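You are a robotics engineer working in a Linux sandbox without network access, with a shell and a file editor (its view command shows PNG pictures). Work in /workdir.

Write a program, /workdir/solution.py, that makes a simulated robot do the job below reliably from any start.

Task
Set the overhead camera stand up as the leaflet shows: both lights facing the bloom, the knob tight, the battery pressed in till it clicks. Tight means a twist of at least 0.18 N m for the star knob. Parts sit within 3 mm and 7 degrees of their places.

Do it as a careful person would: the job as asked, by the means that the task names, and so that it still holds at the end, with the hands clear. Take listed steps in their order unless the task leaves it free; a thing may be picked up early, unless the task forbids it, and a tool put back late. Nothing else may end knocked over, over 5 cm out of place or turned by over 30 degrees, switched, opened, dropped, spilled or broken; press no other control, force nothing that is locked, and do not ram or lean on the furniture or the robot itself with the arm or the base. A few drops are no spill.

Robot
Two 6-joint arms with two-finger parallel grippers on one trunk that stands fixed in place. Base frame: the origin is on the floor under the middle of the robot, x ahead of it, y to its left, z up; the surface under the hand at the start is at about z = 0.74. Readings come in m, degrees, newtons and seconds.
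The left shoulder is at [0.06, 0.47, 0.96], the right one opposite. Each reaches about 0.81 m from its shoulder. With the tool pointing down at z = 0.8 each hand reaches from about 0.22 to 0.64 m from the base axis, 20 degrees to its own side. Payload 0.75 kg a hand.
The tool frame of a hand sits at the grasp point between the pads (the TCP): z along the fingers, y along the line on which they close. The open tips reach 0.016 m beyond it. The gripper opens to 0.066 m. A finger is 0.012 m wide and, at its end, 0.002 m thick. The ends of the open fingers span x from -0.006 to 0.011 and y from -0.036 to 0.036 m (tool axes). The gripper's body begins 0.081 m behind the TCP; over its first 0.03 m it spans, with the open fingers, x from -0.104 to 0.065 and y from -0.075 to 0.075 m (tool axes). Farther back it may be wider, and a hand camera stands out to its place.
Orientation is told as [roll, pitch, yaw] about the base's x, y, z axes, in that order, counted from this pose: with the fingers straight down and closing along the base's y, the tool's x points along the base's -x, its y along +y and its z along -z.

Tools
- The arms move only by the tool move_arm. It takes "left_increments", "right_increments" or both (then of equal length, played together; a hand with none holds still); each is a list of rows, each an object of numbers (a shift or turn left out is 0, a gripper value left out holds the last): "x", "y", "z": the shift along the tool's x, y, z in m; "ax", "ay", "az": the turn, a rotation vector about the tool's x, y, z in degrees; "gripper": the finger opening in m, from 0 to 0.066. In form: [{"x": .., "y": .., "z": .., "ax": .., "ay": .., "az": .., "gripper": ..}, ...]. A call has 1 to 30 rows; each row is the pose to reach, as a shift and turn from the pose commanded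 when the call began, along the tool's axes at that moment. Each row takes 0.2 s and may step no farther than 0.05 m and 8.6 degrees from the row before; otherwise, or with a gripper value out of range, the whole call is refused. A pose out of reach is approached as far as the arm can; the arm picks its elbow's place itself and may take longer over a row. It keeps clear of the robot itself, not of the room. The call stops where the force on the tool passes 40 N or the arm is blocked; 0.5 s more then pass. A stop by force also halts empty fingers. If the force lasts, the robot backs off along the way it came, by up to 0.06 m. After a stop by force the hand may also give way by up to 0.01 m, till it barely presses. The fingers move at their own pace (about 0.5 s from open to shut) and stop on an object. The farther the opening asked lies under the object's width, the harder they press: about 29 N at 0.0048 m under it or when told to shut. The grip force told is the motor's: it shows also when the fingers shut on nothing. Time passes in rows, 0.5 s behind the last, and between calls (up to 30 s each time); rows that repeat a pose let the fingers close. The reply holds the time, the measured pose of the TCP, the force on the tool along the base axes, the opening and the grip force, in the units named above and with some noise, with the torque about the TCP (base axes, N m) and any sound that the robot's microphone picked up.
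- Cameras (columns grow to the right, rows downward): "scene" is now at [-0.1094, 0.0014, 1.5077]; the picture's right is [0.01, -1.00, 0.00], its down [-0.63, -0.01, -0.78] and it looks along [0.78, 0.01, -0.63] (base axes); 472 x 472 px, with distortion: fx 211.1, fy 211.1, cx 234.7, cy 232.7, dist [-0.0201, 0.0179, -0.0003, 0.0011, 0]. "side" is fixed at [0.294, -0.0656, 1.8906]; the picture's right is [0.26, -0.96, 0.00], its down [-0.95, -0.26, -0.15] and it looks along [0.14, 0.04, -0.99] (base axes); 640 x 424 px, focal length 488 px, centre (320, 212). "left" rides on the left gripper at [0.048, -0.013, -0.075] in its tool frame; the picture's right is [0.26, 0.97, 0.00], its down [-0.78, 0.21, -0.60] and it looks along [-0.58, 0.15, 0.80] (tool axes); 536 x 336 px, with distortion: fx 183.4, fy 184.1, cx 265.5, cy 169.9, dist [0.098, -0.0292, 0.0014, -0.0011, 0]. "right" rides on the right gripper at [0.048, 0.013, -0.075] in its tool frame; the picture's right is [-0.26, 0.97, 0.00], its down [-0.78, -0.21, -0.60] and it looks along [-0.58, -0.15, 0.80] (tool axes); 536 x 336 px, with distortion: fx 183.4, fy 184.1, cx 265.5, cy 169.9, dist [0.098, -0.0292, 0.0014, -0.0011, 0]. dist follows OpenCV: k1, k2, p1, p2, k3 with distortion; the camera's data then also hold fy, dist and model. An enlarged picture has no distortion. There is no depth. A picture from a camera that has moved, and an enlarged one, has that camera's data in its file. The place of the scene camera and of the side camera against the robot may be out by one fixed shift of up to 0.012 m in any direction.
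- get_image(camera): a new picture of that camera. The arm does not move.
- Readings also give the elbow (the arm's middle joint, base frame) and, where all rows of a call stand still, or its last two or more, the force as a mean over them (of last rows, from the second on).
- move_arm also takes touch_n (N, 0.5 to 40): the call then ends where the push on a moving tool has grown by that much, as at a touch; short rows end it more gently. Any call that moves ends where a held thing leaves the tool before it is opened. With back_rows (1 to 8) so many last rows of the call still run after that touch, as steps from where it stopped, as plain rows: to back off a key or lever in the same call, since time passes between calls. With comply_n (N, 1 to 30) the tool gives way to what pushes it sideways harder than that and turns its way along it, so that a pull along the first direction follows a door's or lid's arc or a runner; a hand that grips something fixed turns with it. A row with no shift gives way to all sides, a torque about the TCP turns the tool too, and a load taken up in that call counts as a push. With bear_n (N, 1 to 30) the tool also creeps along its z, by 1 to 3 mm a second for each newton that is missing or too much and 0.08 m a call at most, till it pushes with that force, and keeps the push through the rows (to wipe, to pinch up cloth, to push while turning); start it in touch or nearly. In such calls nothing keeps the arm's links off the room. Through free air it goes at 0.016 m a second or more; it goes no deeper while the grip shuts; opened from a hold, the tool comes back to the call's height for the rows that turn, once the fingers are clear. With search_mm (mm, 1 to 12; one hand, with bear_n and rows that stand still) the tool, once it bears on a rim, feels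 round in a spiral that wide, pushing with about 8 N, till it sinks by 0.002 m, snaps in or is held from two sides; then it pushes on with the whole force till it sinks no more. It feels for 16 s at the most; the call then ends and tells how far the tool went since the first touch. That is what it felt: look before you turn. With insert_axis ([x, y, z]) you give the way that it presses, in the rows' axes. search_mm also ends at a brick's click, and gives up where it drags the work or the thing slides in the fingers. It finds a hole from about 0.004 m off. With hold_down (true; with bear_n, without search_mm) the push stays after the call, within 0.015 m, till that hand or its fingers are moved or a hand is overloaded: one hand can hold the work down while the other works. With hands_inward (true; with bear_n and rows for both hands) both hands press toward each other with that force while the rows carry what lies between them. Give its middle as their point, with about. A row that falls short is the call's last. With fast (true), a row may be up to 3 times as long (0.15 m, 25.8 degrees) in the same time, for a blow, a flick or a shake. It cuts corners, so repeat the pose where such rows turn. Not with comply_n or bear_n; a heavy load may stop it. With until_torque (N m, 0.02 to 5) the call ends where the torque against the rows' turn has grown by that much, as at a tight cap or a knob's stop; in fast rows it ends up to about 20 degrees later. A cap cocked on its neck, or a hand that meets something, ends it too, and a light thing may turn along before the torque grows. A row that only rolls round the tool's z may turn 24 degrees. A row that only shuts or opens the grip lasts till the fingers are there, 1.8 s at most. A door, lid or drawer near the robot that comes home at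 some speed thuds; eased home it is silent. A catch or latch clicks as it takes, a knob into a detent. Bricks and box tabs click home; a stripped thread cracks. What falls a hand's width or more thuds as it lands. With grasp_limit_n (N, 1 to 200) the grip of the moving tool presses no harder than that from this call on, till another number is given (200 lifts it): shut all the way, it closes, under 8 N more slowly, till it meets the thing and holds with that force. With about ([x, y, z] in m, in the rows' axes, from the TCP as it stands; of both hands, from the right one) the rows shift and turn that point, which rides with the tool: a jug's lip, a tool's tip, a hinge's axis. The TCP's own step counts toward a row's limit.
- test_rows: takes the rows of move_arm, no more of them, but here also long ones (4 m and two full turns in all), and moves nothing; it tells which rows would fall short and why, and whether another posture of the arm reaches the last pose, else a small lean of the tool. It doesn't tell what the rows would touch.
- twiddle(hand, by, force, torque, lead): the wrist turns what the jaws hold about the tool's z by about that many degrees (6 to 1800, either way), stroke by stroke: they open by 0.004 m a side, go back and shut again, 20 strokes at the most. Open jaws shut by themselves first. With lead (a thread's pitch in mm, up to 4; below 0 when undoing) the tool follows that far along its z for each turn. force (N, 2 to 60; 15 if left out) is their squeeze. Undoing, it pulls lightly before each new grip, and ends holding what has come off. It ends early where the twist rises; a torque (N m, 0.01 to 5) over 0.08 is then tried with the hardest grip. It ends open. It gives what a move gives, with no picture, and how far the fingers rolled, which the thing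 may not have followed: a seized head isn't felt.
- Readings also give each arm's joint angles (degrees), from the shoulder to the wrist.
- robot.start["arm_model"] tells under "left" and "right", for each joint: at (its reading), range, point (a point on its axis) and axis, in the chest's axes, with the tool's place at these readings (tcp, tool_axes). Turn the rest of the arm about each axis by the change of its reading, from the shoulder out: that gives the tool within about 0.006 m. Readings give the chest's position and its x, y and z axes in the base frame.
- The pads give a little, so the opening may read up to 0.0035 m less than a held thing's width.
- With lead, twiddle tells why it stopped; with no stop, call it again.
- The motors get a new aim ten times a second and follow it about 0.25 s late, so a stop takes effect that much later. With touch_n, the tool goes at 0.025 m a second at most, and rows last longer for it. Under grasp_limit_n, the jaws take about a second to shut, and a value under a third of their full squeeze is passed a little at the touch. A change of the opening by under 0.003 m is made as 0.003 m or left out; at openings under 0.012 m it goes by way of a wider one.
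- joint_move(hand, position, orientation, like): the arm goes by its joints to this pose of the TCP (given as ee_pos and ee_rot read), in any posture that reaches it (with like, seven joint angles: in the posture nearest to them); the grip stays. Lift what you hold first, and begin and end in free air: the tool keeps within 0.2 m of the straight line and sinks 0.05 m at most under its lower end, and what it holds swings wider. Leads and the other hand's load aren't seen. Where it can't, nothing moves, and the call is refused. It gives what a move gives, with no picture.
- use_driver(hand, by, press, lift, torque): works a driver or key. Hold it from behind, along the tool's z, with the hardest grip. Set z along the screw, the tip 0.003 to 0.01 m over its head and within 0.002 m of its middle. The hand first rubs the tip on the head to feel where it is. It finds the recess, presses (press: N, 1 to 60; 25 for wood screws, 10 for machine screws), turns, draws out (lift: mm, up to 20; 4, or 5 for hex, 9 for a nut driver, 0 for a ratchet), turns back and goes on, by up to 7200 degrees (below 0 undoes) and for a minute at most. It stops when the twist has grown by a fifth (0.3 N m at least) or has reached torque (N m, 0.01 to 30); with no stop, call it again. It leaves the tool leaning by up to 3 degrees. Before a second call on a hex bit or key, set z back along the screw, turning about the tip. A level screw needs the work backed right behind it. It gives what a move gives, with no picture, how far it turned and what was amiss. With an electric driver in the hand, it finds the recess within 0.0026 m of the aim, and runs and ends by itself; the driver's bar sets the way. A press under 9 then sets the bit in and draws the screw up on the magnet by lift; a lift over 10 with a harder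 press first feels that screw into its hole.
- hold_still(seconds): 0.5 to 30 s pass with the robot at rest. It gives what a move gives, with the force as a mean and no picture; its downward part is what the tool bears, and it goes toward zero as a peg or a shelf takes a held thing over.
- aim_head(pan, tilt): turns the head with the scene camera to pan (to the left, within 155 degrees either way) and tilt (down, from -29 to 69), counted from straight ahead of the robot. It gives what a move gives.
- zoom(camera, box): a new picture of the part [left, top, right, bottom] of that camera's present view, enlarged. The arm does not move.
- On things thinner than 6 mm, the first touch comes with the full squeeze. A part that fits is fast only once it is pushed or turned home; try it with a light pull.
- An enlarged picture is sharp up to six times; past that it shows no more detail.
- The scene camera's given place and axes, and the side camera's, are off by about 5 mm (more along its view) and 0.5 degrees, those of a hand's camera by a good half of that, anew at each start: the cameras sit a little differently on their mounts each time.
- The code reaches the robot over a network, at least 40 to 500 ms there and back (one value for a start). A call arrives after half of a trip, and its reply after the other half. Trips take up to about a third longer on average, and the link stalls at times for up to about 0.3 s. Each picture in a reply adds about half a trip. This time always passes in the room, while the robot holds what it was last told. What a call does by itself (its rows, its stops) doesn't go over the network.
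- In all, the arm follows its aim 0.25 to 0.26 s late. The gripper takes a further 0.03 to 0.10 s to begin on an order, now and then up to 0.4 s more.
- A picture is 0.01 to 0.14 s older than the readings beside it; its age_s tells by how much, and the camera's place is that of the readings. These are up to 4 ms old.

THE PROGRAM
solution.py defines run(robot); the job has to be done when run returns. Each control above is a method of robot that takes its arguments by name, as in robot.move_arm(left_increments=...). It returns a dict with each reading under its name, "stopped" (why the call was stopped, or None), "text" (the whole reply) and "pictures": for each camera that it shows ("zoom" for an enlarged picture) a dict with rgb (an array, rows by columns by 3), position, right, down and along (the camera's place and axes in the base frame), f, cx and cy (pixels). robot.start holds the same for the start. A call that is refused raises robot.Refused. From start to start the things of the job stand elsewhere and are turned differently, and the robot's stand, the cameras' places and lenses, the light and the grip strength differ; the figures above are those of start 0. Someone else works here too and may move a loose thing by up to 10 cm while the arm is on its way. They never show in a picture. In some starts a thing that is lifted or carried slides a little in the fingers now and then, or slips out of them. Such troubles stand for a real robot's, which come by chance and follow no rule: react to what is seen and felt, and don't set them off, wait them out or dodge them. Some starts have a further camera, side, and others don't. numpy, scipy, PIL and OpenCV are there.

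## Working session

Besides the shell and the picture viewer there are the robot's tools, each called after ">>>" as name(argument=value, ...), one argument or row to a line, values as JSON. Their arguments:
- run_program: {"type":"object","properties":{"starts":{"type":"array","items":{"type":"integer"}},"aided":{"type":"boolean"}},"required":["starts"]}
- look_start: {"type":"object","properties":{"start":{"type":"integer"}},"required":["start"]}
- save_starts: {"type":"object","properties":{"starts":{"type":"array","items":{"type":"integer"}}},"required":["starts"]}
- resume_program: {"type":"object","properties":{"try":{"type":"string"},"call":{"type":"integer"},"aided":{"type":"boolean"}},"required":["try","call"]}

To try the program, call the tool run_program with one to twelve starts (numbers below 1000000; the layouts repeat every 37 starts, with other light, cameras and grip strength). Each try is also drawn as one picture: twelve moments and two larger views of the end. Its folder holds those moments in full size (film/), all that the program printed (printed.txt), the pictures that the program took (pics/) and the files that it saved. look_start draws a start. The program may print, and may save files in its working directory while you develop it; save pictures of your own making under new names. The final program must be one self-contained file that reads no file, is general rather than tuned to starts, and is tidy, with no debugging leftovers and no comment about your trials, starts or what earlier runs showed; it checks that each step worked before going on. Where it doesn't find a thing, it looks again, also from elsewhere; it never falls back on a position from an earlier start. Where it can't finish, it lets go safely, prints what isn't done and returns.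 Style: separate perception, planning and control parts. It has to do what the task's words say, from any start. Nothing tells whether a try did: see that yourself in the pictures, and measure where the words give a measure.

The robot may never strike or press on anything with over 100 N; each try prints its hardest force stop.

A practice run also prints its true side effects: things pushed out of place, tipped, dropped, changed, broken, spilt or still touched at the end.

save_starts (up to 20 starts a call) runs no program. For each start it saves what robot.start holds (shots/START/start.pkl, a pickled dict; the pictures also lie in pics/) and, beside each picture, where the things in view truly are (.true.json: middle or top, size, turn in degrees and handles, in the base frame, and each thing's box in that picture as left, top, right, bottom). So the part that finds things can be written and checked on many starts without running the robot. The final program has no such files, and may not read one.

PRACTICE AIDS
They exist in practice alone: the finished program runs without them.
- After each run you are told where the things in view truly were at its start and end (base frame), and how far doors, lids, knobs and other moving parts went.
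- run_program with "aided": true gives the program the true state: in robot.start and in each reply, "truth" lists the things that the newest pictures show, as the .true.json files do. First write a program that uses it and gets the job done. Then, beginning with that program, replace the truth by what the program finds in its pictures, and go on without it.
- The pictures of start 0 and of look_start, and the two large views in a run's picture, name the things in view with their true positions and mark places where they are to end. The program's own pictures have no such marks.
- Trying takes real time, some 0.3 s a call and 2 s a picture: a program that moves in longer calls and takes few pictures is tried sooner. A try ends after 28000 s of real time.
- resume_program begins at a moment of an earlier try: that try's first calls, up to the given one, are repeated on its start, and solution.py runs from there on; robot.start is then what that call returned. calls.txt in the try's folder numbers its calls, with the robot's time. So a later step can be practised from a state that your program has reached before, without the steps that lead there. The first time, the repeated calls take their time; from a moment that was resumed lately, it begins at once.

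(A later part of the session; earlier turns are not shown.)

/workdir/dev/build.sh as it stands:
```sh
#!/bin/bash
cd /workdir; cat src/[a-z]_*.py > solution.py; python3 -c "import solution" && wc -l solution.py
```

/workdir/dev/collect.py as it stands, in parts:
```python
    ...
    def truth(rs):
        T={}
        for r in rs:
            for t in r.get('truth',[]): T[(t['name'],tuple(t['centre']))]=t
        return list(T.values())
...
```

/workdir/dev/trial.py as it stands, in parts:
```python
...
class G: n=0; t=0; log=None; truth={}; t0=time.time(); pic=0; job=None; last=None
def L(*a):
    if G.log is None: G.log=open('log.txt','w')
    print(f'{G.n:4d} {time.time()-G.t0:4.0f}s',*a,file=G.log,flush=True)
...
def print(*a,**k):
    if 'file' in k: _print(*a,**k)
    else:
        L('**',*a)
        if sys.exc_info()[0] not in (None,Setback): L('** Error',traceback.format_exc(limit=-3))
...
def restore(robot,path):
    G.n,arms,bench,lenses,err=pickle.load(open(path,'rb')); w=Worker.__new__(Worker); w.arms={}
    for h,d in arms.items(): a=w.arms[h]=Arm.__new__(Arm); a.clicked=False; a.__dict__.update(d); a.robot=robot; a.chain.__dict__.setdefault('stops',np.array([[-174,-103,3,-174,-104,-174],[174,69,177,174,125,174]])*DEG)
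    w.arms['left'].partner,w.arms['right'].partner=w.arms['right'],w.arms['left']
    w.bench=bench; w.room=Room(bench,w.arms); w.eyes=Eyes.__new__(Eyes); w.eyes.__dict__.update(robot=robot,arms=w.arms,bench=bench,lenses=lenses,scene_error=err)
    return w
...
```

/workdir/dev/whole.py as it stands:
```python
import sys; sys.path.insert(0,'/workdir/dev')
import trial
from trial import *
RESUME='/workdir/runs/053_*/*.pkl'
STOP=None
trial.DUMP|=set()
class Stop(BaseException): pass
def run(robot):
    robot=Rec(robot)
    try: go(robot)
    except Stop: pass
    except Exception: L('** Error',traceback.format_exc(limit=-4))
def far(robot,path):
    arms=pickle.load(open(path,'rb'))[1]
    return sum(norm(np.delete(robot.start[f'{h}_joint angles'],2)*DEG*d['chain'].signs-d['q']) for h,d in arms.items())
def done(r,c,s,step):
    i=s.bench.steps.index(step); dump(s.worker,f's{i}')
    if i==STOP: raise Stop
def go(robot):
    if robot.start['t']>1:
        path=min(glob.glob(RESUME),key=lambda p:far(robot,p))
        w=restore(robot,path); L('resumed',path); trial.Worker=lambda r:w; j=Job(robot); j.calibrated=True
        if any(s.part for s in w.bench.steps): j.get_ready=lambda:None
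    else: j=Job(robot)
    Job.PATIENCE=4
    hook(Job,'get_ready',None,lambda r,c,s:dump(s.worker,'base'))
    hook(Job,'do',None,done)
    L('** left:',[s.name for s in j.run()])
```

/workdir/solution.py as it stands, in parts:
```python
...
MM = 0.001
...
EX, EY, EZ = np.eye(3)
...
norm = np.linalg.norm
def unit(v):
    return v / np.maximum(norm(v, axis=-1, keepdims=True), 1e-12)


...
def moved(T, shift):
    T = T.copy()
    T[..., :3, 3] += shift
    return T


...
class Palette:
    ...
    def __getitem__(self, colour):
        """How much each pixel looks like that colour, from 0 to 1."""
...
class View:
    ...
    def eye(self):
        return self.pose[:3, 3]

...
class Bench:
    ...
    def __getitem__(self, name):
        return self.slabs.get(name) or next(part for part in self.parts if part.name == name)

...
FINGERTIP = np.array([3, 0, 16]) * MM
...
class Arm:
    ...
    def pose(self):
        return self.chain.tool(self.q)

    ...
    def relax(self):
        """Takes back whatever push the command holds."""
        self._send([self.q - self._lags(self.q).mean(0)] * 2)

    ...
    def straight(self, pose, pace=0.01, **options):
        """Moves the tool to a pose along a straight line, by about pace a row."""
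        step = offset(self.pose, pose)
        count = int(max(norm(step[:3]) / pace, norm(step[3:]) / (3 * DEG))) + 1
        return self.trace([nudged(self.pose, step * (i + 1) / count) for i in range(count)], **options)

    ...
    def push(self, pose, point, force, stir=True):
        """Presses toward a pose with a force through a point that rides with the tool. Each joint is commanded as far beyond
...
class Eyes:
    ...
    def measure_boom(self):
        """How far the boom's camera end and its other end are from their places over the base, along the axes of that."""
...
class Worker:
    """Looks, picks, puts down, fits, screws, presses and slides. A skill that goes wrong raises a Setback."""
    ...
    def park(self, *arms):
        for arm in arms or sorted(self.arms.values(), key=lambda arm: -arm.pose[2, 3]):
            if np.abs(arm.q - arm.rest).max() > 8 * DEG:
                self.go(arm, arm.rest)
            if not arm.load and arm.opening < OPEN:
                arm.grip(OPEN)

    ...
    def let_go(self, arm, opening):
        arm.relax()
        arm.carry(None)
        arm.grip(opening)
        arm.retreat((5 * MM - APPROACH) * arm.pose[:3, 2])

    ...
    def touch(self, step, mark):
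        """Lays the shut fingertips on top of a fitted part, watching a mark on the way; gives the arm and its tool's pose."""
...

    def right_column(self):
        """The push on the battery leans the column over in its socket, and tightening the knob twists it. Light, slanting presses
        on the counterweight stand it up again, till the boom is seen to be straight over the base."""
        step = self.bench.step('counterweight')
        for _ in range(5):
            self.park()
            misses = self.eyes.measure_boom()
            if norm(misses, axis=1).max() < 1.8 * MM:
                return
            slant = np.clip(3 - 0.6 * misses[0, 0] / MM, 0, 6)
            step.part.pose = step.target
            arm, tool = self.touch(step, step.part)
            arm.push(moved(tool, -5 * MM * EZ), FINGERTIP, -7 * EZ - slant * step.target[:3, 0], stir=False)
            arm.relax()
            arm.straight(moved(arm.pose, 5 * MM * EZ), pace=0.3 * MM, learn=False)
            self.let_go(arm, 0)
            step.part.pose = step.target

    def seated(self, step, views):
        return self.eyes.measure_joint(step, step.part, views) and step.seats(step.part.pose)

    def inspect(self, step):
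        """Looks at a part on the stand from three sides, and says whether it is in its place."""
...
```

```bash
cd /workdir && ls -d runs/08* | tr '\n' ' '; echo; for r in runs/08[0-6]*; do if grep -q "lean" $r/log.txt 2>/dev/null; then echo "== $r $(head -1 $r/log.txt) | $(wc -l < $r/calls.txt) calls | $(head -3 $r/calls.txt | tr '\n' ' ')"; grep "\*\* lean" $r/log.txt | sed 's/all.*scene/scene/' | cut -c1-170; fi; done | head -120; cat runs/086*/solution.py | head -8; sed -n '90,200p' dev/trial.py | grep -n "def restore" -A14; grep -n "def dump" -A6 dev/trial.py; grep -n "def plan_touch" -A22 solution.py
```

```text
runs/080_start380 runs/080_start381 runs/080_start382 runs/080_start383 runs/080_start384 runs/080_start385 runs/080_start386 runs/080_start387 runs/081_start388 runs/081_start389 runs/081_start390 runs/081_start391 runs/081_start392 runs/082_start385 runs/082_start388 runs/082_start389 runs/082_start390 runs/082_start391 runs/082_start392 runs/083_start391 runs/084_start393 runs/084_start394 runs/084_start395 runs/084_start396 runs/084_start397 runs/084_start398 runs/084_start399 runs/084_start400 runs/085_start401 runs/085_start402 runs/085_start403 runs/085_start404 runs/085_start405 runs/085_start406 runs/085_start407 runs/085_start408 runs/086_start352 runs/086_start353 runs/086_start393 runs/086_start394 runs/086_start396 runs/086_start400 runs/086_start401 runs/086_start403 runs/087_start409 runs/087_start410 runs/087_start411 runs/087_start412 runs/087_start413 runs/087_start414 runs/087_start415 runs/087_start416 runs/088_start413 runs/088_start417 runs/088_start418 runs/088_start419 runs/088_start420 runs/088_start421 runs/088_start422 runs/088_start423 runs/088_start424 runs/088_start425 runs/088_start426 runs/088_start427 runs/089_start428 runs/089_start429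 runs/089_start430 runs/089_start431 runs/089_start432 runs/089_start433 
== runs/086_start352   16   49s survey front 0.250 wall -0.64 base [468.6 103.9] 18 [] boom1.5 plin1.8 bloo1.8 knob1.2 colu0.7 coun1.5 came1.4 batt1.5 ligh1.5 ligh1.0 micr1.2 30s 296MB | 1081 calls | 1 0.8 s joint_move 2 1.7 s joint_move 3 5.2 s move_arm 
 815 1349s ** lean r0 start scene [-2.9 -3.1 -1.9] [ 1.7 -3.   1.2] true [-2.6 -2.2 -2. ] [-2.5 -3.2 -2. ] [ 1.1 -1.7  1. ] [-0.6 -2.9  1. ]
 834 1375s ** lean r0 s4.7 d9 scene [-3.1 -1.5 -0.9] [ 1.2 -1.5  0.7] true [-2.6 -1.2 -1. ] [-2.6 -1.2 -1. ] [ 1.  -0.7  0. ] [-0.7 -0.9  0. ]
 853 1401s ** lean r0 s4.9 d9 scene [-2.3 -0.6 -0.4] [ 1.2 -0.6  0.3] true [-1.7 -0.2  0. ] [-1.7 -0.2 -1. ] [1.  0.3 0. ] [-0.8  0.1  0. ]
 872 1426s ** lean r0 s4.5 d9 scene [-2.4 -0.6 -0.4] [ 1.1 -0.6  0.3] true [-1.7 -0.2  0. ] [-1.7 -0.2 -1. ] [1.  0.3 0. ] [-0.8  0.1  0. ]
 891 1451s ** lean r0 s4.5 d9 scene [-2.  -0.6 -0.2] [ 0.7 -0.6  0.3] true [-0.7 -0.1 -1. ] [-0.6 -1.1 -1. ] [-0.   0.2  0. ] [-0.8  0.1  0. ]
 910 1474s ** lean r1 start scene [-2.7 -3.  -1.9] [ 2.  -3.   1.1] true [-2.5 -3.2 -2. ] [-2.5 -3.2 -2. ] [ 1.1 -1.7  1. ] [-0.6 -2.9  1. ]
 929 1497s ** lean r1 s4.8 d12 scene [-2.  -1.5 -0.9] [ 1.  -1.5  0.6] true [-1.6 -1.2 -1. ] [-1.6 -2.2 -2. ] [ 1.  -0.7  1. ] [-0.7 -0.9  0. ]
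 948 1522s ** lean r1 s4.1 d12 scene [-2.9 -1.3 -0.7] [ 1.4 -1.3  0.6] true [-2.6 -1.2 -1. ] [-2.6 -1.2 -1. ] [1.  0.3 0. ] [-0.7 -0.9  0. ]
 967 1544s ** lean r1 s4.7 d12 scene [-2.8 -0.6 -0.3] [ 1.5 -0.6  0.3] true [-2.7 -0.2  0. ] [-2.7 -0.2 -1. ] [1.  0.3 0. ] [-0.8  0.1  0. ]
 986 1568s ** lean r1 s4.7 d12 scene [-2.9 -1.5 -0.9] [ 1.5 -1.5  0.6] true [-2.6 -1.2 -1. ] [-2.6 -2.2 -2. ] [ 1.  -0.7  1. ] [-0.7 -0.9  0. ]
1005 1593s ** lean r2 start scene [-2.8 -3.  -1.8] [ 1.7 -2.9  1.1] true [-2.6 -2.2 -2. ] [-2.6 -2.2 -2. ] [ 1.1 -1.7  1. ] [-0.6 -2.9  1. ]
1024 1616s ** lean r2 s4.7 d7 scene [-2.7 -1.4 -0.9] [ 1.1 -1.4  0.6] true [-2.7 -0.2 -1. ] [-2.7 -0.2 -1. ] [1.  0.3 0. ] [-0.7 -0.9  0. ]
1043 1636s ** lean r2 s4.7 d7 scene [-2.7 -0.8 -0.4] [ 1.1 -0.8  0.4] true [-2.7  0.8  0. ] [-2.7  0.8 -1. ] [1.  0.3 0. ] [-0.8  0.1  0. ]
1062 1657s ** lean r2 s4.6 d7 scene [-1.9 -0.4 -0.2] [ 0.8 -0.4  0.3] true [-1.7 -0.2  0. ] [-1.7 -0.2 -1. ] [-0.1  1.2  0. ] [-0.8  0.1  0. ]
1081 1676s ** lean r2 s4.1 d7 scene [-1.4 -0.6 -0.3] [ 1.  -0.6  0.3] true [-0.7 -0.1 -1. ] [-0.7 -0.1 -1. ] [-0.   0.2  0. ] [-0.8  0.1  0. ]
== runs/086_start353   16   46s survey front 0.294 wall -0.68 base [533.9   2.1] 34 [] boom1.3 plin1.9 bloo1.8 knob1.1 colu0.7 coun1.2 came1.2 batt1.3 ligh1.4 ligh1.0 micr1.3 29s 295MB | 935 calls | 1 0.9 s joint_move 2 1.9 s joint_move 3 5.5 s move_arm 
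 783 1336s ** lean r0 start scene [-0.  -2.7 -1.5] [ 1.9 -2.6  1.1] true [-0.7 -3.3 -2. ] [-0.7 -3.3 -2. ] [ 1.1 -2.3  1. ] [-0.2 -2.7  1. ]
 802 1367s ** lean r0 s3.0 d9 scene [ 0.1 -1.4 -0.7] [ 1.7 -1.3  0.6] true [-0.8 -2.3 -1. ] [-0.8 -2.3 -2. ] [ 1.  -1.3  1. ] [-0.3 -1.7  0. ]
 821 1395s ** lean r0 s3.1 d9 scene [ 0.3 -0.2  0. ] [ 1.3 -0.2  0.2] true [-0.9 -1.3  0. ] [-0.9 -1.3 -1. ] [ 0.9 -0.3  0. ] [-0.4 -0.7  0. ]
 840 1426s ** lean r1 start scene [ 0.2 -2.5 -1.4] [ 2.1 -2.4  1. ] true [-0.8 -2.3 -2. ] [-0.8 -2.3 -2. ] [ 1.1 -2.3  1. ] [-0.2 -2.7  1. ]
 859 1453s ** lean r1 s2.9 d12 scene [-0.5 -0.7 -0.2] [ 1.8 -0.6  0.4] true [-2.  -0.4 -1. ] [-2.  -0.4 -1. ] [ 0.9 -0.3  0. ] [-0.4 -0.7  0. ]
 878 1475s ** lean r1 s3.5 d12 scene [ 0.3 -1.1 -0.6] [ 1.7 -1.1  0.5] true [-0.9 -1.3 -1. ] [-0.9 -1.3 -1. ] [ 1.  -1.3  0. ] [-0.3 -1.7  0. ]
 897 1504s ** lean r2 start scene [ 0.3 -2.9 -1.6] [ 2.  -2.8  1.1] true [-0.8 -2.3 -2. ] [-0.8 -2.3 -2. ] [ 1.1 -2.3  1. ] [ 0.8 -2.6  1. ]
 916 1527s ** lean r2 s2.9 d7 scene [ 0.1 -1.5 -0.8] [ 1.6 -1.5  0.7] true [-0.9 -1.3 -1. ] [-0.9 -1.3 -1. ] [ 1.  -1.3  0. ] [-0.3 -1.7  0. ]
 935 1549s ** lean r2 s3.0 d7 scene [-0.  -0.6 -0.2] [ 1.7 -0.6  0.3] true [-1.  -0.3 -1. ] [-1.  -0.3 -1. ] [ 0.9 -0.3  0. ] [ 0.6 -0.6  0. ]
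== runs/086_start393   18   54s survey front 0.230 wall -0.72 base [483.4  -4.3] 15 [] boom1.6 plin1.9 bloo1.7 knob1.1 colu0.6 coun1.6 came1.6 batt1.4 ligh1.2 ligh1.0 micr1.2 31s 318MB | 1032 calls | 1 0.9 s joint_move 2 1.9 s joint_move 3 6.8 s move_arm 
 861 1490s ** lean r0 start scene [-1.9 -3.5 -2.2] [ 0.  -3.4  1.4] true [-1.2 -3.  -2. ] [-1. -4. -2.] [-0.5 -2.6  1. ] [-0.8 -3.9  1. ]
 880 1516s ** lean r0 s3.8 d9 scene [-0.8 -1.8 -1.1] [-1.1 -1.7  0.8] true [ 0.4 -1.5 -1. ] [ 0.4 -1.5 -1. ] [-1.1 -0.7 -0. ] [-0.4 -1.7 -0. ]
 899 1541s ** lean r0 s3.1 d9 scene [-0.8 -1.2 -0.8] [-1.4 -1.1  0.6] true [ 0.1 -0.5 -0. ] [ 0.1 -0.5 -1. ] [-1.4  0.3 -0. ] [-0.7 -0.7 -0. ]
 918 1568s ** lean r1 start scene [-1.8 -3.5 -2.2] [-0.  -3.4  1.4] true [-1.2 -3.  -2. ] [-1.2 -3.  -2. ] [-0.5 -2.6  1. ] [ 0.1 -3.6  1. ]
 937 1592s ** lean r1 s3.7 d12 scene [-2.3 -1.6 -1. ] [-0.5 -1.6  0.7] true [-0.8 -0.8 -1. ] [-0.5 -1.8 -1. ] [-1.1 -0.7 -0. ] [-0.4 -1.7 -0. ]
 956 1615s ** lean r1 s4.0 d12 scene [-1.  -0.9 -0.5] [-1.4 -0.8  0.5] true [ 0.1 -0.5 -0. ] [ 0.1 -0.5 -1. ] [-1.4  0.3 -0. ] [-0.7 -0.7 -0. ]
 975 1638s ** lean r2 start scene [-1.8 -3.7 -2.3] [ 0.  -3.6  1.5] true [-1. -4. -2.] [-1. -4. -3.] [-0.5 -2.6  1. ] [ 0.1 -3.6  1. ]
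 994 1660s ** lean r2 s3.6 d7 scene [-1.1 -2.6 -1.6] [-0.3 -2.5  1. ] true [-0.3 -2.7 -1. ] [-0.3 -2.7 -2. ] [-0.8 -1.6  1. ] [-0.1 -2.6 -0. ]
1013 1681s ** lean r2 s3.5 d7 scene [-2.1 -1.1 -0.6] [-0.5 -1.   0.6] true [-0.8 -0.8 -0. ] [-0.8 -0.8 -1. ] [-0.1 -0.4 -0. ] [-0.7 -0.7 -0. ]
1032 1706s ** lean r2 s4.0 d7 scene [-1.6 -1.2 -0.7] [-0.9 -1.1  0.5] true [ 0.1 -0.5  0. ] [ 0.1 -0.5 -1. ] [-0.9 -0.7  0. ] [-0.6 -0.7  0. ]
== runs/086_start394   20   60s survey front 0.234 wall -0.70 base [487.5   4.5] 53 ['column'] boom1.5 plin1.6 bloo1.6 knob1.1 colu0.1 coun1.6 came1.4 batt1.5 ligh1.5 ligh1.0 micr1.2 colu0.0 37s 370MB | 1051 calls | 1 0.8 s joint_move 2 1.6 s joint_move 3 5.8 s move_arm 
 880 1335s ** lean r0 start scene [-1.7 -3.3 -2.1] [-0.4 -3.2  1.3] true [ 1.  -2.5 -2. ] [ 1.  -2.5 -2. ] [ 0.2 -2.9  1. ] [-0.  -3.3  1. ]
 899 1360s ** lean r0 s3.7 d9 scene [-1.4 -2.6 -1.6] [-0.5 -2.5  1.1] true [ 0.6 -1.6 -1. ] [ 0.6 -1.6 -2. ] [-0.2 -2.   1. ] [ 0.4 -1.9  0. ]
 918 1382s ** lean r0 s3.6 d9 scene [-1.1 -2.4 -1.5] [-1.  -2.3  1. ] true [ 1.1 -0.3 -1. ] [ 1.5 -1.2 -1. ] [ 0.3 -0.7  0. ] [ 0.4 -1.9  0. ]
 937 1411s ** lean r1 start scene [-1.5 -3.4 -2.1] [-0.2 -3.2  1.3] true [ 1.  -2.5 -2. ] [ 1.  -2.5 -2. ] [ 0.2 -2.9  1. ] [-0.  -3.3  1. ]
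 956 1431s ** lean r1 s3.6 d12 scene [-1.3 -2.3 -1.4] [-0.5 -2.2  0.9] true [ 1.5 -1.2 -1. ] [ 0.6 -1.6 -2. ] [ 0.7 -1.6  1. ] [ 0.4 -1.9  0. ]
 975 1451s ** lean r1 s3.5 d12 scene [-1.5 -1.6 -0.9] [-0.8 -1.5  0.7] true [ 0.7  0.6 -1. ] [ 0.7  0.6 -1. ] [-0.1  0.2  0. ] [-0.4 -0.1  0. ]
 994 1476s ** lean r2 start scene [-1.7 -3.5 -2.2] [-0.2 -3.4  1.4] true [ 1.  -2.5 -2. ] [ 1.5 -3.4 -2. ] [ 0.2 -2.9  1. ] [ 0.9 -2.8  1. ]
1013 1497s ** lean r2 s3.6 d7 scene [-1.  -2.3 -1.4] [-0.8 -2.2  1. ] true [ 1.1 -0.3 -1. ] [ 1.5 -1.2 -2. ] [-0.6 -1.1  1. ] [ 0. -1.  0.]
1032 1516s ** lean r2 s3.4 d7 scene [-1.5 -2.  -1.2] [-0.6 -1.9  0.8] true [ 0.2 -0.7 -1. ] [ 0.2 -0.7 -1. ] [ 0.3 -0.7  0. ] [ 0. -1.  0.]
1051 1536s ** lean r2 s3.7 d7 scene [-1.4 -1.4 -0.8] [-0.6 -1.3  0.7] true [-0.2  0.2 -1. ] [ 0.2 -0.7 -1. ] [-0.1  0.2  0. ] [-0.4 -0.1  0. ]
== runs/086_start396   16   46s survey front 0.246 wall -0.76 base [487.5 -96.4] -167 [] boom1.5 plin1.9 bloo1.8 knob1.1 colu0.6 coun1.6 came1.3 batt1.3 ligh1.3 ligh1.2 micr1.3 26s 296MB | 1153 calls | 1 0.9 s joint_move 2 2.0 s joint_move 3 6.7 s move_arm 
 906 1543s ** lean r0 start scene [-0.9 -3.2 -1.8] [ 1.2 -3.1  1.3] true [ 0.7 -2.  -2. ] [ 1.  -2.9 -2. ] [ 1.4 -1.4  1. ] [ 0.5 -2.2  1. ]
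 925 1564s ** lean r0 s3.3 d9 scene [-0.7 -2.5 -1.5] [ 1.2 -2.4  1.1] true [ 0.5 -1.  -1. ] [ 0.7 -2.  -2. ] [ 1.1 -0.5  1. ] [ 0.2 -1.2 -0. ]
 944 1587s ** lean r0 s3.3 d9 scene [-0.1 -1.5 -0.8] [ 0.7 -1.5  0.8] true [ 1.5 -0.8 -1. ] [ 1.5 -0.8 -1. ] [ 0.9  0.5 -0. ] [ 0.2 -1.2 -0. ]
 963 1611s ** lean r0 s3.0 d9 scene [-1.  -2.6 -1.5] [ 1.3 -2.5  1.1] true [ 0.7 -2.  -2. ] [ 0.7 -2.  -2. ] [ 1.4 -1.4  1. ] [ 0.5 -2.2 -0. ]
 982 1634s ** lean r0 s3.5 d9 scene [-0.5 -1.6 -0.9] [ 1.4 -1.5  0.7] true [ 0.3 -0.  -1. ] [ 0.3 -0.  -1. ] [ 0.9  0.5 -0. ] [ 0.  -0.2 -0. ]
1001 1659s ** lean r1 start scene [-0.4 -3.3 -1.9] [ 1.4 -3.2  1.4] true [-1.  -3.4 -2. ] [-1.  -3.4 -2. ] [ 1.4 -1.4  1. ] [ 0.5 -2.2  1. ]
1020 1681s ** lean r1 s3.8 d12 scene [-0.4 -2.2 -1.2] [ 1.3 -2.1  1. ] true [-0.2 -2.2 -1. ] [-0.2 -2.2 -2. ] [ 1.1 -0.5  1. ] [ 0.2 -1.2 -0. ]
1039 1707s ** lean r1 s3.2 d12 scene [-1.3 -1.5 -0.8] [ 2.  -1.5  0.7] true [-1.7 -0.5 -1. ] [-1.7 -0.5 -1. ] [ 2.1 -0.2 -0. ] [ 0.  -0.2 -0. ]
1058 1728s ** lean r1 s3.9 d12 scene [-0.7 -3.  -1.7] [ 1.1 -2.8  1.2] true [-0.2 -2.2 -2. ] [-0.2 -2.2 -2. ] [ 1.4 -1.4  1. ] [ 0.5 -2.2  1. ]
1077 1751s ** lean r1 s3.2 d12 scene [-0.2 -2.2 -1.2] [ 1.4 -2.1  0.9] true [-0.5 -1.2 -1. ] [-0.5 -1.2 -1. ] [ 1.1 -0.5 -0. ] [ 0.2 -1.2 -0. ]
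1096 1776s ** lean r2 start scene [-0.6 -3.4 -1.9] [ 1.4 -3.2  1.4] true [-1.  -3.4 -2. ] [-1.  -3.4 -2. ] [ 1.4 -1.4  1. ] [ 0.5 -2.2  1. ]
1115 1799s ** lean r2 s3.8 d7 scene [-0.8 -2.3 -1.3] [ 1.2 -2.3  1. ] true [-1.2 -2.4 -1. ] [-1.2 -2.4 -2. ] [ 1.1 -0.5  1. ] [ 0.2 -1.2 -0. ]
1134 1822s ** lean r2 s3.4 d7 scene [-0.9 -0.9 -0.4] [ 1.4 -0.9  0.5] true [-0.7 -0.3 -1. ] [-0.7 -0.3 -1. ] [ 0.9  0.5 -0. ] [ 1. -0. -0.]
1153 1843s ** lean r2 s3.6 d7 scene [-0.7 -0.9 -0.4] [ 1.  -0.8  0.5] true [-0.7 -0.3 -0. ] [-0.7 -0.3 -1. ] [ 0.9  0.5 -0. ] [ 0.  -0.2 -0. ]
== runs/086_start400   16   58s survey front 0.326 wall -0.69 base [559.3  15. ] -10 [] boom1.6 plin1.2 bloo1.8 knob0.9 colu0.7 coun1.6 came1.6 batt1.6 ligh1.5 ligh1.1 micr1.0 37s 271MB | 1455 calls | 1 0.9 s joint_move 2 1.8 s joint_move 3 5.8 s move_arm 
1303 1963s ** lean r0 start scene [-0.4 -2.  -1.2] [ 1.6 -1.9  0.8] true [-0.4 -3.1 -2. ] [-0.2 -4.1 -3. ] [ 0.2 -2.   1. ] [-0.6 -3.   0. ]
1322 1983s ** lean r0 s3.1 d9 scene [-0.3 -1.  -0.6] [ 1.2 -1.   0.4] true [-0.5 -2.1 -1. ] [-0.2 -2.1 -1. ] [ 0.2 -1.   0. ] [-0.6 -2.   0. ]
1341 2001s ** lean r0 s3.1 d9 scene [0.4 0.  0.1] [1.  0.  0.1] true [ 0.5 -1.  -1. ] [-0.2 -1.1 -1. ] [ 0.1 -0.   0. ] [-0.6 -1.   0. ]
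1360 2022s ** lean r1 start scene [-0.2 -1.6 -0.9] [ 1.9 -1.5  0.7] true [-0.4 -3.1 -2. ] [-0.2 -3.1 -3. ] [ 0.2 -3.   1. ] [-0.6 -3.   0. ]
1379 2040s ** lean r1 s3.1 d12 scene [-0.4 -1.  -0.6] [ 1.5 -1.   0.5] true [-0.5 -1.1 -1. ] [-0.2 -2.1 -2. ] [ 0.2 -2.   1. ] [-0.6 -2.   0. ]
1398 2058s ** lean r1 s3.2 d12 scene [-0.1 -0.6 -0.3] [ 1.4 -0.6  0.3] true [-0.5 -1.1 -1. ] [-0.2 -1.1 -1. ] [ 0.2 -1.   0. ] [-0.6 -1.   0. ]
1417 2077s ** lean r1 s3.1 d12 scene [0.1 0.1 0.1] [1.2 0.1 0.1] true [-0.5 -0.1  0. ] [-0.3 -0.1 -1. ] [ 0.1 -0.   0. ] [-0.6 -1.   0. ]
1436 2097s ** lean r2 start scene [-0.3 -2.  -1.2] [ 1.6 -1.9  0.8] true [-0.5 -2.1 -2. ] [-0.2 -3.1 -3. ] [ 0.2 -3.   1. ] [-0.6 -3.   0. ]
1455 2116s ** lean r2 s3.1 d7 scene [ 0.4 -0.2 -0. ] [ 1.3 -0.2  0.2] true [-0.5 -0.1 -1. ] [-0.2 -1.1 -1. ] [-0.8 -1.   0. ] [-0.6 -1.   0. ]
== runs/086_start401   16   54s survey front 0.254 wall -0.74 base [518.  -16.8] 34 [] boom1.5 plin1.8 bloo1.8 knob1.1 colu0.6 coun1.8 came1.0 batt0.8 ligh0.8 ligh0.9 micr1.3 32s 287MB | 950 calls | 1 0.8 s joint_move 2 1.6 s joint_move 3 4.9 s move_arm 
 760 1217s ** lean r0 start scene [-0.  -2.9 -1.7] [ 2.3 -2.8  1.2] true [-1.8 -2.9 -2. ] [-1.8 -2.9 -2. ] [-0.  -2.3  1. ] [-0.4 -3.2  1. ]
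 779 1242s ** lean r0 s3.0 d9 scene [-1.2 -0.9 -0.4] [ 2.  -0.9  0.5] true [-3.1 -1.1 -1. ] [-3.1 -1.1 -1. ] [ 0.6 -0.2  0. ] [-0.8 -1.2  0. ]
 798 1267s ** lean r0 s3.8 d9 scene [-0.4 -0.6 -0.2] [ 1.7 -0.6  0.4] true [-2.3  0.  -1. ] [-2.1 -0.9 -1. ] [-0.4 -0.3  0. ] [-0.9 -0.2  0. ]
 817 1299s ** lean r0 s3.3 d9 scene [-0.5 -0.6 -0.2] [ 1.6 -0.6  0.4] true [-2.1 -0.9 -1. ] [-2.1 -0.9 -1. ] [-0.4 -0.3  0. ] [-0.9 -0.2  0. ]
 836 1326s ** lean r0 s3.3 d9 scene [-0.5 -0.4 -0.1] [ 1.6 -0.4  0.3] true [-2.3  0.   0. ] [-2.3  0.  -1. ] [-0.4 -0.3  0. ] [-0.9 -0.2  0. ]
 855 1358s ** lean r1 start scene [-0.9 -3.  -1.7] [ 1.6 -2.9  1.2] true [-1.8 -2.9 -2. ] [-2.8 -3.1 -3. ] [-0.  -2.3  1. ] [-0.4 -3.2  1. ]
 874 1382s ** lean r1 s4.2 d12 scene [-0.3 -1.8 -1. ] [ 1.9 -1.7  0.8] true [-2.  -1.9 -1. ] [-2.  -1.9 -2. ] [-0.2 -1.3  1. ] [-0.6 -2.2  0. ]
 893 1408s ** lean r1 s3.2 d12 scene [ 0.6 -0.9 -0.4] [ 1.4 -0.9  0.5] true [-1.1 -0.8 -1. ] [-1.1 -0.8 -1. ] [-0.4 -0.3  0. ] [ 0.2 -1.   0. ]
 912 1432s ** lean r2 start scene [-0.3 -3.  -1.7] [ 2.1 -2.9  1.2] true [-1.8 -2.9 -2. ] [-1.8 -2.9 -2. ] [-0.  -2.3  1. ] [-0.4 -3.2  1. ]
 931 1452s ** lean r2 s3.7 d7 scene [-0.4 -1.3 -0.7] [ 1.8 -1.2  0.6] true [-1.1 -0.8 -1. ] [-1.1 -0.8 -1. ] [-0.2 -1.3  0. ] [-0.8 -1.2  0. ]
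 950 1477s ** lean r2 s3.4 d7 scene [ 0.9 -0.6 -0.2] [ 1.1 -0.5  0.4] true [-0.2 -0.6  0. ] [-0.2 -0.6 -1. ] [-0.4 -0.3  0. ] [ 0.  -0.1  0. ]
== runs/086_start403   20   55s survey front 0.306 wall -0.65 base [562.   52.2] 47 [] boom1.5 plin1.9 bloo1.7 knob1.2 colu0.7 coun1.6 came1.4 batt1.4 ligh1.6 ligh1.1 micr0.9 32s 368MB | 1093 calls | 1 0.9 s joint_move 2 1.7 s joint_move 3 5.9 s move_arm 
 846 1311s ** lean r0 start scene [-1.6 -2.7 -1.6] [ 1.2 -2.7  1.1] true [-1.4 -2.6 -2. ] [-1.2 -2.6 -3. ] [-0.  -2.4  1. ] [-0.5 -2.8  0. ]
 865 1336s ** lean r0 s3.9 d9 scene [-2.1 -1.3 -0.7] [ 0.6 -1.3  0.6] true [-1.5 -1.6 -1. ] [-1.3 -1.6 -1. ] [-0.3 -0.4  0. ] [-0.7 -0.9  0. ]
 884 1361s ** lean r0 s4.2 d9 scene [-1.6 -0.9 -0.5] [ 0.4 -0.9  0.5] true [-0.7 -0.5 -1. ] [-1.4 -0.7 -1. ] [-0.4  0.6  0. ] [-0.7 -0.9  0. ]
 903 1388s ** lean r0 s4.1 d9 scene [-1.4 -0.8 -0.4] [ 0.4 -0.7  0.4] true [-0.7 -0.5 -1. ] [-0.4 -0.5 -1. ] [-0.4  0.6  0. ] [-0.8  0.1  0. ]
 922 1414s ** lean r0 s3.9 d9 scene [-1.9 -0.5 -0.2] [ 0.3 -0.5  0.2] true [-3.   0.2 -1. ] [-2.7  0.2  0. ] [0.2 0.6 0. ] [-0.5  0.2  0. ]
 941 1435s ** lean r1 start scene [-1.6 -2.2 -1.4] [ 1.6 -2.2  0.9] true [-2.5 -1.8 -2. ] [-2.3 -1.8 -3. ] [-0.1 -1.4  1. ] [-0.5 -2.8  0. ]
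 960 1456s ** lean r1 s4.5 d12 scene [-2.4 -0.8 -0.4] [ 0.6 -0.8  0.3] true [-3.   0.2 -1. ] [-2.7  0.2 -1. ] [ 0.4 -0.4  0. ] [-0.4 -0.8  0. ]
 979 1479s ** lean r1 s4.1 d12 scene [-1.4 -0.3 -0.1] [ 0.1 -0.3  0.2] true [-2.   0.4  0. ] [-1.7  0.4 -1. ] [0.2 0.6 0. ] [-0.5  0.2  0. ]
 998 1502s ** lean r1 s3.9 d12 scene [-2.3 -1.8 -1. ] [ 0.9 -1.7  0.7] true [-2.9 -0.7 -2. ] [-3.5 -1.9 -2. ] [ 0.5 -1.4  1. ] [-0.3 -1.8  0. ]
1017 1524s ** lean r1 s4.3 d12 scene [-1.6 -0.5 -0.2] [ 0.9 -0.5  0.3] true [-3.   0.2 -1. ] [-2.7  0.2 -1. ] [ 0.4 -0.4  0. ] [-0.4 -0.8  0. ]
1036 1547s ** lean r2 start scene [-1.7 -2.1 -1.2] [ 1.3 -2.   0.8] true [-2.8 -1.7 -2. ] [-2.5 -1.7 -3. ] [ 0.6 -2.4  1. ] [-0.2 -2.8  0. ]
1055 1571s ** lean r2 s4.4 d7 scene [-1.3 -0.9 -0.4] [ 0.6 -0.9  0.4] true [-2.   0.4 -1. ] [-2.6 -0.7 -1. ] [-0.6 -0.5  0. ] [-0.4 -0.8  0. ]
1074 1591s ** lean r2 s4.0 d7 scene [-1.1  0.2  0.3] [0.7 0.1 0.1] true [-2.   0.4  0. ] [-1.7  0.4 -1. ] [0.2 0.6 0. ] [-0.5  0.2  0. ]
1093 1610s ** lean r2 s3.7 d7 scene [-1.   0.2  0.3] [0.7 0.2 0. ] true [-2.   0.4 -1. ] [-1.7  0.4 -1. ] [-0.7  0.5  0. ] [-0.5  0.2  0. ]
exec(open('/workdir/dev/lean3.py').read())
exec(open('/workdir/dev/lean3.py').read())
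exec(open('/workdir/dev/lean3.py').read())
exec(open('/workdir/dev/lean3.py').read())
exec(open('/workdir/dev/lean3.py').read())
exec(open('/workdir/dev/lean3.py').read())
exec(open('/workdir/dev/lean3.py').read())
exec(open('/workdir/dev/lean3.py').read())
42:def restore(robot,path):
43-    G.n,arms,bench,lenses,err=pickle.load(open(path,'rb')); w=Worker.__new__(Worker); w.arms={}
44-    for h,d in arms.items(): a=w.arms[h]=Arm.__new__(Arm); a.clicked=False; a.__dict__.update(d); a.robot=robot; a.chain.__dict__.setdefault('stops',np.array([[-174,-103,3,-174,-104,-174],[174,69,177,174,125,174]])*DEG)
45-    w.arms['left'].partner,w.arms['right'].partner=w.arms['right'],w.arms['left']
46-    w.bench=bench; w.room=Room(bench,w.arms); w.eyes=Eyes.__new__(Eyes); w.eyes.__dict__.update(robot=robot,arms=w.arms,bench=bench,lenses=lenses,scene_error=err)
47-    return w
48-hook(Arm,'thread',lambda *a:G.n,lambda r,c,s,p,m:L('   thread',G.n-c,f'miss {r*1e3:.1f} z {(apply(s.pose,p)-m)[2]*1e3:.1f}'))
49-hook(globals(),'plan_shove',None,lambda r,c,room,part:L('** shove',part.name,r[0].hand,f'tilt {np.arccos(-r[1][2,2])/DEG:.0f}',apply(inv(part.pose)@r[1],FINGERTIP)*1e3,r[2]*1e3,f'{G.dt:.1f}s'))
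50-VERB=False
51-def _v(tag):
52-    def f(r,c,s,*a,**k):
53-        if VERB and s.load and getattr(G,'step',None):
54-            st=G.step; L('      ',tag,'foot',st.miss(s.load.pose)*1e3,'tcp',s.pose[:3,3]*1e3,'rot',offset(st.kind.like(st.target,s.load.pose),s.load.pose)[3:]/DEG,'q',(s.q/DEG*10).round(1))
55-    return f
56-hook(Arm,'_move',None,_v('move'))
125:def dump(w,name):
126-    r=w.eyes.robot; w.eyes.robot=None
127-    for a in w.arms.values(): a.robot=None
128-    pickle.dump((G.n,{h:{k:v for k,v in a.__dict__.items() if k!='partner'} for h,a in w.arms.items()},w.bench,w.eyes.lenses,w.eyes.scene_error),open(name+'.pkl','wb')); w.eyes.robot=r
129-    for a in w.arms.values(): a.robot=r
130-    L('== saved',name)
131-def restore(robot,path):
1817:def plan_touch(room, part, spot, shift):
1818-    """An arm, and a pose of its tool with the shut fingertips at a spot over a part, from which it is free to make a shift."""
1819-    tools = frames(LOOK_TURNS, spot - LOOK_TURNS @ FINGERTIP)
1820-    obstacles, choices = room.fixtures() + room.bench.bodies([part]), []
1821-    for arm in room.arms.values():
1822-        angles = np.stack([arm.chain.solve_all(poses) for poses in (backed(tools, APPROACH), tools, moved(tools, shift))], 1)
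1823-        costs = arm.chain.strain(angles[:, 1]) + 3 * (1 + tools[:, 2, 2])
1824-        choices += [(costs[i], arm, tools[i], angles[i]) for i in np.flatnonzero(np.ptp(angles, axis=1).max(1) < 40 * DEG)]
1825-    for _, arm, tool, angles in sorted(choices, key=lambda choice: choice[0]):
1826-        if all(clearance(arm.chain.bodies(q, 0), obstacles) > 4 * MM for q in angles):
1827-            return arm, tool
1828-    raise Setback(f'neither hand can get at the {part.name}')
1829-
1830-
1831-def hauled(pose, shift):
1832-    """The poses on a way that rises a little, runs level, and comes down at the end of a shift."""
1833-    level = [moved(pose, share * shift * (1, 1, 0) + HOP * EZ) for share in np.linspace(0, 1, 6)]
1834-    return np.array([*level, moved(pose, shift + HOP * EZ), moved(pose, shift)])
1835-
1836-
1837-def handier_places(room, part):
1838-    """Shifts that take a part just over the ground to where it lies nearer or more in the open, each with what it gains."""
1839-    bench, skin = room.bench, apply(part.pose, part.shape.outline)
```

```bash
cd /workdir && for s in 352 403 401 393 394 396; do echo $s $(grep "== saved" runs/086_start$s/log.txt | tail -1) $(ls runs/086_start$s/*.pkl | tail -3); done
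cat > dev/lean4.py <<'EOF'
exec(open('/workdir/dev/whole.py').read())
NOM=dict(knob=(0,65,163),counterweight=(0,121,160),camera=(0,-40,159))
def true_offs():
    T={n:np.array(v[0][0]['centre'])*1e3 for n,v in G.truth.items()}
    l=sorted([np.array(t['centre'])*1e3 for t,_ in G.truth['light']],key=lambda p:p[0])
    if len(l)==2: G.ex=unit(l[1]-l[0])
    ex=G.ex; ey=unit(np.cross(EZ,ex)); R=np.c_[ex,ey,np.cross(ex,ey)]
    return {n:(T[n]-T['base'])@R-v for n,v in NOM.items()},T['base']
def sight(w,tag):
    w.park(); a=w.eyes.measure_boom()
    try: t,b=true_offs(); L('** lean',f'{tag:28s}',*(a*1e3),'true',t['camera'],t['counterweight'],t['knob'],b)
    except Exception as e: L('** lean',f'{tag:28s}',*(a*1e3),e)
    return a
def nudge(w,name,force):
    step=w.bench.step(name); step.part.pose=step.target
    arm,tool=w.touch(step,step.parent if name=='battery' else step.part)
    arm.push(moved(tool,-(2 if name=='battery' else 5)*MM*EZ),FINGERTIP,w.bench['base'].pose[:3,:3]@np.array(force,float),stir=False)
    arm.relax(); arm.straight(moved(arm.pose,5*MM*EZ),pace=0.3*MM,learn=False); w.let_go(arm,0); step.part.pose=step.target
    return sight(w,f'{name[:4]} {force}')
def go(robot):
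    path=[p for p in glob.glob(f'/workdir/runs/086_*/s10.pkl')]
    path=min(path,key=lambda p:far(robot,p))
    w=restore(robot,path); w.eyes.woods={c:[] for c in ('left','right','scene')}; L('resumed',path)
    try:
        sight(w,'start')
        nudge(w,'battery',(3,0,-5))
        nudge(w,'counterweight',(-2,2,-7))
        nudge(w,'counterweight',(-2,2,-7))
        nudge(w,'battery',(-3,0,-12))
        nudge(w,'counterweight',(-4.5,2,-7))
        nudge(w,'counterweight',(-4.5,2,-7))
        nudge(w,'battery',(3,2,-5))
        nudge(w,'counterweight',(0,2,-7))
    except Setback as e: L('** Setback',e)
    w.park()
EOF
echo "exec(open('/workdir/dev/lean4.py').read())" > solution.py
```

```text
352 806 1335s == saved s10 runs/086_start352/s7.pkl runs/086_start352/s8.pkl runs/086_start352/s9.pkl
403 837 1298s == saved s10 runs/086_start403/s7.pkl runs/086_start403/s8.pkl runs/086_start403/s9.pkl
401 750 1200s == saved s10 runs/086_start401/s7.pkl runs/086_start401/s8.pkl runs/086_start401/s9.pkl
393 850 1475s == saved s10 runs/086_start393/s7.pkl runs/086_start393/s8.pkl runs/086_start393/s9.pkl
394 871 1323s == saved s10 runs/086_start394/s7.pkl runs/086_start394/s8.pkl runs/086_start394/s9.pkl
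396 897 1529s == saved s10 runs/086_start396/s7.pkl runs/086_start396/s8.pkl runs/086_start396/s9.pkl
```

>>> resume_program(
  try="runs/086_start352",
  call=806,
  aided=true,
)

```text
start 352: the program ran to its end; ended at 1796 s after 124 calls; force stops 0; side effects: none; picture: runs/090_start352/film.png
truly, at the start (base frame, m): camera stand base middle [0.471, 0.102, 0.762], turned 18.0 degrees; turntable plinth middle [0.355, 0.315, 0.768], turned -90.0 degrees; sample bloom middle [0.355, 0.4, 0.769], turned -90.0 degrees; mini panel light middle [0.548, -0.147, 0.791], turned -89.0 degrees; mini panel light middle [0.48, -0.4, 0.748], turned -48.0 degrees; square column middle [0.535, 0.35, 0.845], turned -90.0 degrees; boom arm middle [0.452, 0.47, 0.772], turned -90.0 degrees; counterweight middle [0.478, 0.535, 0.75], turned -81.0 degrees; cube camera middle [0.306, -0.164, 0.763], turned 84.0 degrees; microphone middle [0.365, -0.42, 0.75], turned -165.0 degrees; star knob middle [0.413, 0.537, 0.753], turned 57.0 degrees; camera battery middle [0.388, -0.231, 0.765], turned 45.0 degrees; camera gear board middle [0.479, -0.208, 0.753], turned -89.0 degrees; stand parts board middle [0.455, 0.39, 0.764], turned -90.0 degrees
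truly, at the end (base frame, m): camera stand base middle [0.371, -0.014, 0.762], turned -3.0 degrees; turntable plinth middle [0.368, -0.053, 0.76], turned 20.0 degrees; sample bloom middle [0.368, -0.053, 0.781], turned -29.0 degrees; mini panel light middle [0.463, -0.059, 0.799], turned 177.0 degrees; mini panel light middle [0.274, -0.048, 0.799], turned -3.0 degrees; square column middle [0.374, 0.051, 0.837], turned -4.0 degrees; boom arm middle [0.372, 0.024, 0.914], turned -5.0 degrees; counterweight middle [0.379, 0.107, 0.922], turned 154.0 degrees; cube camera middle [0.365, -0.054, 0.921], turned 175.0 degrees; microphone middle [0.369, -0.001, 0.931], turned 63.0 degrees; star knob middle [0.374, 0.051, 0.925], turned 7.0 degrees; camera battery middle [0.365, -0.054, 0.943], turned 175.0 degrees
```

```bash
cd /workdir && cp dev/final_v8.py solution.py; grep -h "\*\*\|resumed" runs/090*/log.txt | cut -c1-200
```

```text
 806  561s resumed /workdir/runs/086_start352/s10.pkl
 810  565s ** lean start                        [-2.9 -3.1 -2. ] [ 1.7 -3.1  1.2] true [-2.6 -2.2 -2. ] [ 1.1 -1.7  1. ] [-0.6 -2.9  1. ] [371. -14. 762.]
 810  565s ** touch battery right tilt 5 0.0s
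 825  578s ** lean batt (3, 0, -5)              [-2.9 -2.9 -1.9] [ 1.6 -2.9  1.1] true [-2.5 -3.2 -2. ] [ 1.1 -1.7  1. ] [-0.6 -2.9  1. ] [371. -14. 762.]
 825  578s ** touch counterweight left tilt 5 0.0s
 840  591s ** lean coun (-2, 2, -7)             [-2.8 -0.8 -0.5] [ 1.1 -0.9  0.4] true [-1.6 -1.2 -1. ] [1.  0.3 0. ] [-0.8  0.1  0. ] [371. -14. 762.]
 840  591s ** touch counterweight left tilt 5 0.0s
 855  602s ** lean coun (-2, 2, -7)             [-3.2 -0.6 -0.3] [ 1.3 -0.6  0.4] true [-2.7 -0.2 -1. ] [1.  0.3 0. ] [-0.8  0.1  0. ] [371. -14. 762.]
 855  602s ** touch battery right tilt 5 0.0s
 870  617s ** lean batt (-3, 0, -12)            [-2.5 -3.1 -1.8] [ 2.  -3.   1.2] true [-2.5 -3.2 -2. ] [ 1.1 -1.7  1. ] [-0.6 -2.9  1. ] [371. -14. 762.]
 870  617s ** touch counterweight left tilt 5 0.0s
 885  631s ** lean coun (-4.5, 2, -7)           [-2.7 -2.  -1.2] [ 1.5 -1.9  0.8] true [-2.6 -2.2 -1. ] [ 1.  -0.7  1. ] [-0.7 -0.9  0. ] [371. -14. 762.]
 885  631s ** touch counterweight left tilt 5 0.0s
 900  644s ** lean coun (-4.5, 2, -7)           [-2.7 -1.2 -0.6] [ 1.6 -1.2  0.5] true [-2.6 -1.2 -1. ] [1.  0.3 0. ] [-0.7 -0.9  0. ] [371. -14. 762.]
 900  644s ** touch battery right tilt 5 0.0s
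 915  658s ** lean batt (3, 2, -5)              [-2.7 -3.  -1.8] [ 1.9 -3.   1.1] true [-3.5 -3.3 -2. ] [ 1.1 -1.7  1. ] [-0.6 -2.9  1. ] [371. -14. 762.]
 915  658s ** touch counterweight left tilt 5 0.0s
 930  671s ** lean coun (0, 2, -7)              [-3.7 -0.6 -0.4] [ 1.  -0.6  0.3] true [-3.7 -0.3  0. ] [1.  0.3 0. ] [-0.8  0.1  0. ] [371. -14. 762.]
```

```bash
cd /workdir && cp -r src dev/src_v8 && python3 - <<'EOF'
import glob
f=[p for p in glob.glob('src/*') if p.endswith('.py') and 'def right_column' in open(p).read()][0]
s=open(f).read()
a=s.index('    def right_column(self):'); b=s.index('    def seated(self, step, views):')
new='''    def right_column(self):
        """The push on the battery leans the column over in its socket, and tightening the knob twists it. Light, slanting presses
        on the counterweight take out first the lean and then the twist, till the boom is seen to be straight over the base."""
        step, most_presses = self.bench.step('counterweight'), 10
        for presses in range(most_presses + 1):
            self.park()
            misses = self.eyes.measure_boom() / MM
            worst, (aside, along, _) = norm(misses, axis=1).max(), misses[0]
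            if worst < 1.7 + 0.07 * presses or presses == most_presses:
                break
            force = np.array([-2, 2, -7] if along < -1.5 else [-np.clip(3 - 0.6 * aside, 0, 6), 0, -7])
            step.part.pose = step.target
            arm, tool = self.touch(step, step.part)
            arm.push(moved(tool, -5 * MM * EZ), FINGERTIP, self.bench['base'].pose[:3, :3] @ force, stir=False)
            arm.relax()
            arm.straight(moved(arm.pose, 5 * MM * EZ), pace=0.3 * MM, learn=False)
            self.let_go(arm, 0)
            step.part.pose = step.target
        if worst > 3:
            print(f'Not put right: an end of the boom is {worst:.1f} mm from its place over the base.')

'''
open(f,'w').write(s[:a]+new+s[b:])
EOF
bash dev/build.sh && python3 dev/unused.py | head -1 && diff dev/final_v8.py solution.py; cp solution.py dev/final_v9.py
python3 - <<'EOF'
import sys; sys.path.insert(0,'/workdir')
import numpy as np, types, importlib.util
sp=importlib.util.spec_from_file_location('s','/workdir/solution.py'); m=importlib.util.module_from_spec(sp); sys.modules['s']=m; sp.loader.exec_module(m)
from unittest.mock import MagicMock
w=MagicMock(); w.bench.__getitem__.return_value.pose=np.eye(4); arm=MagicMock(); arm.pose=np.eye(4); w.touch.return_value=(arm,np.eye(4))
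w.eyes.measure_boom.side_effect=[np.array([[-2.9,-3,-2],[1.7,-3,1]])*1e-3]+[np.array([[-3.3,-.5,0],[1.7,-.5,0]])*1e-3]*10
m.Worker.right_column(w); print([c.args[2].round(1).tolist() for c in arm.push.call_args_list][:3], arm.push.call_count)
EOF
```

```text
3036 solution.py
longest 138 0
2730,2732c2730,2732
<         on the counterweight stand it up again, till the boom is seen to be straight over the base."""
<         step = self.bench.step('counterweight')
<         for _ in range(5):
---
>         on the counterweight take out first the lean and then the twist, till the boom is seen to be straight over the base."""
>         step, most_presses = self.bench.step('counterweight'), 10
>         for presses in range(most_presses + 1):
2734,2737c2734,2738
<             misses = self.eyes.measure_boom()
<             if norm(misses, axis=1).max() < 1.8 * MM:
<                 return
<             slant = np.clip(3 - 0.6 * misses[0, 0] / MM, 0, 6)
---
>             misses = self.eyes.measure_boom() / MM
>             worst, (aside, along, _) = norm(misses, axis=1).max(), misses[0]
>             if worst < 1.7 + 0.07 * presses or presses == most_presses:
>                 break
>             force = np.array([-2, 2, -7] if along < -1.5 else [-np.clip(3 - 0.6 * aside, 0, 6), 0, -7])
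2740c2741
<             arm.push(moved(tool, -5 * MM * EZ), FINGERTIP, -7 * EZ - slant * step.target[:3, 0], stir=False)
---
>             arm.push(moved(tool, -5 * MM * EZ), FINGERTIP, self.bench['base'].pose[:3, :3] @ force, stir=False)
2744a2746,2747
>         if worst > 3:
>             print(f'Not put right: an end of the boom is {worst:.1f} mm from its place over the base.')
Not put right: an end of the boom is 3.3 mm from its place over the base.
[[-2.0, 2.0, -7.0], [-5.0, 0.0, -7.0], [-5.0, 0.0, -7.0]] 10
```

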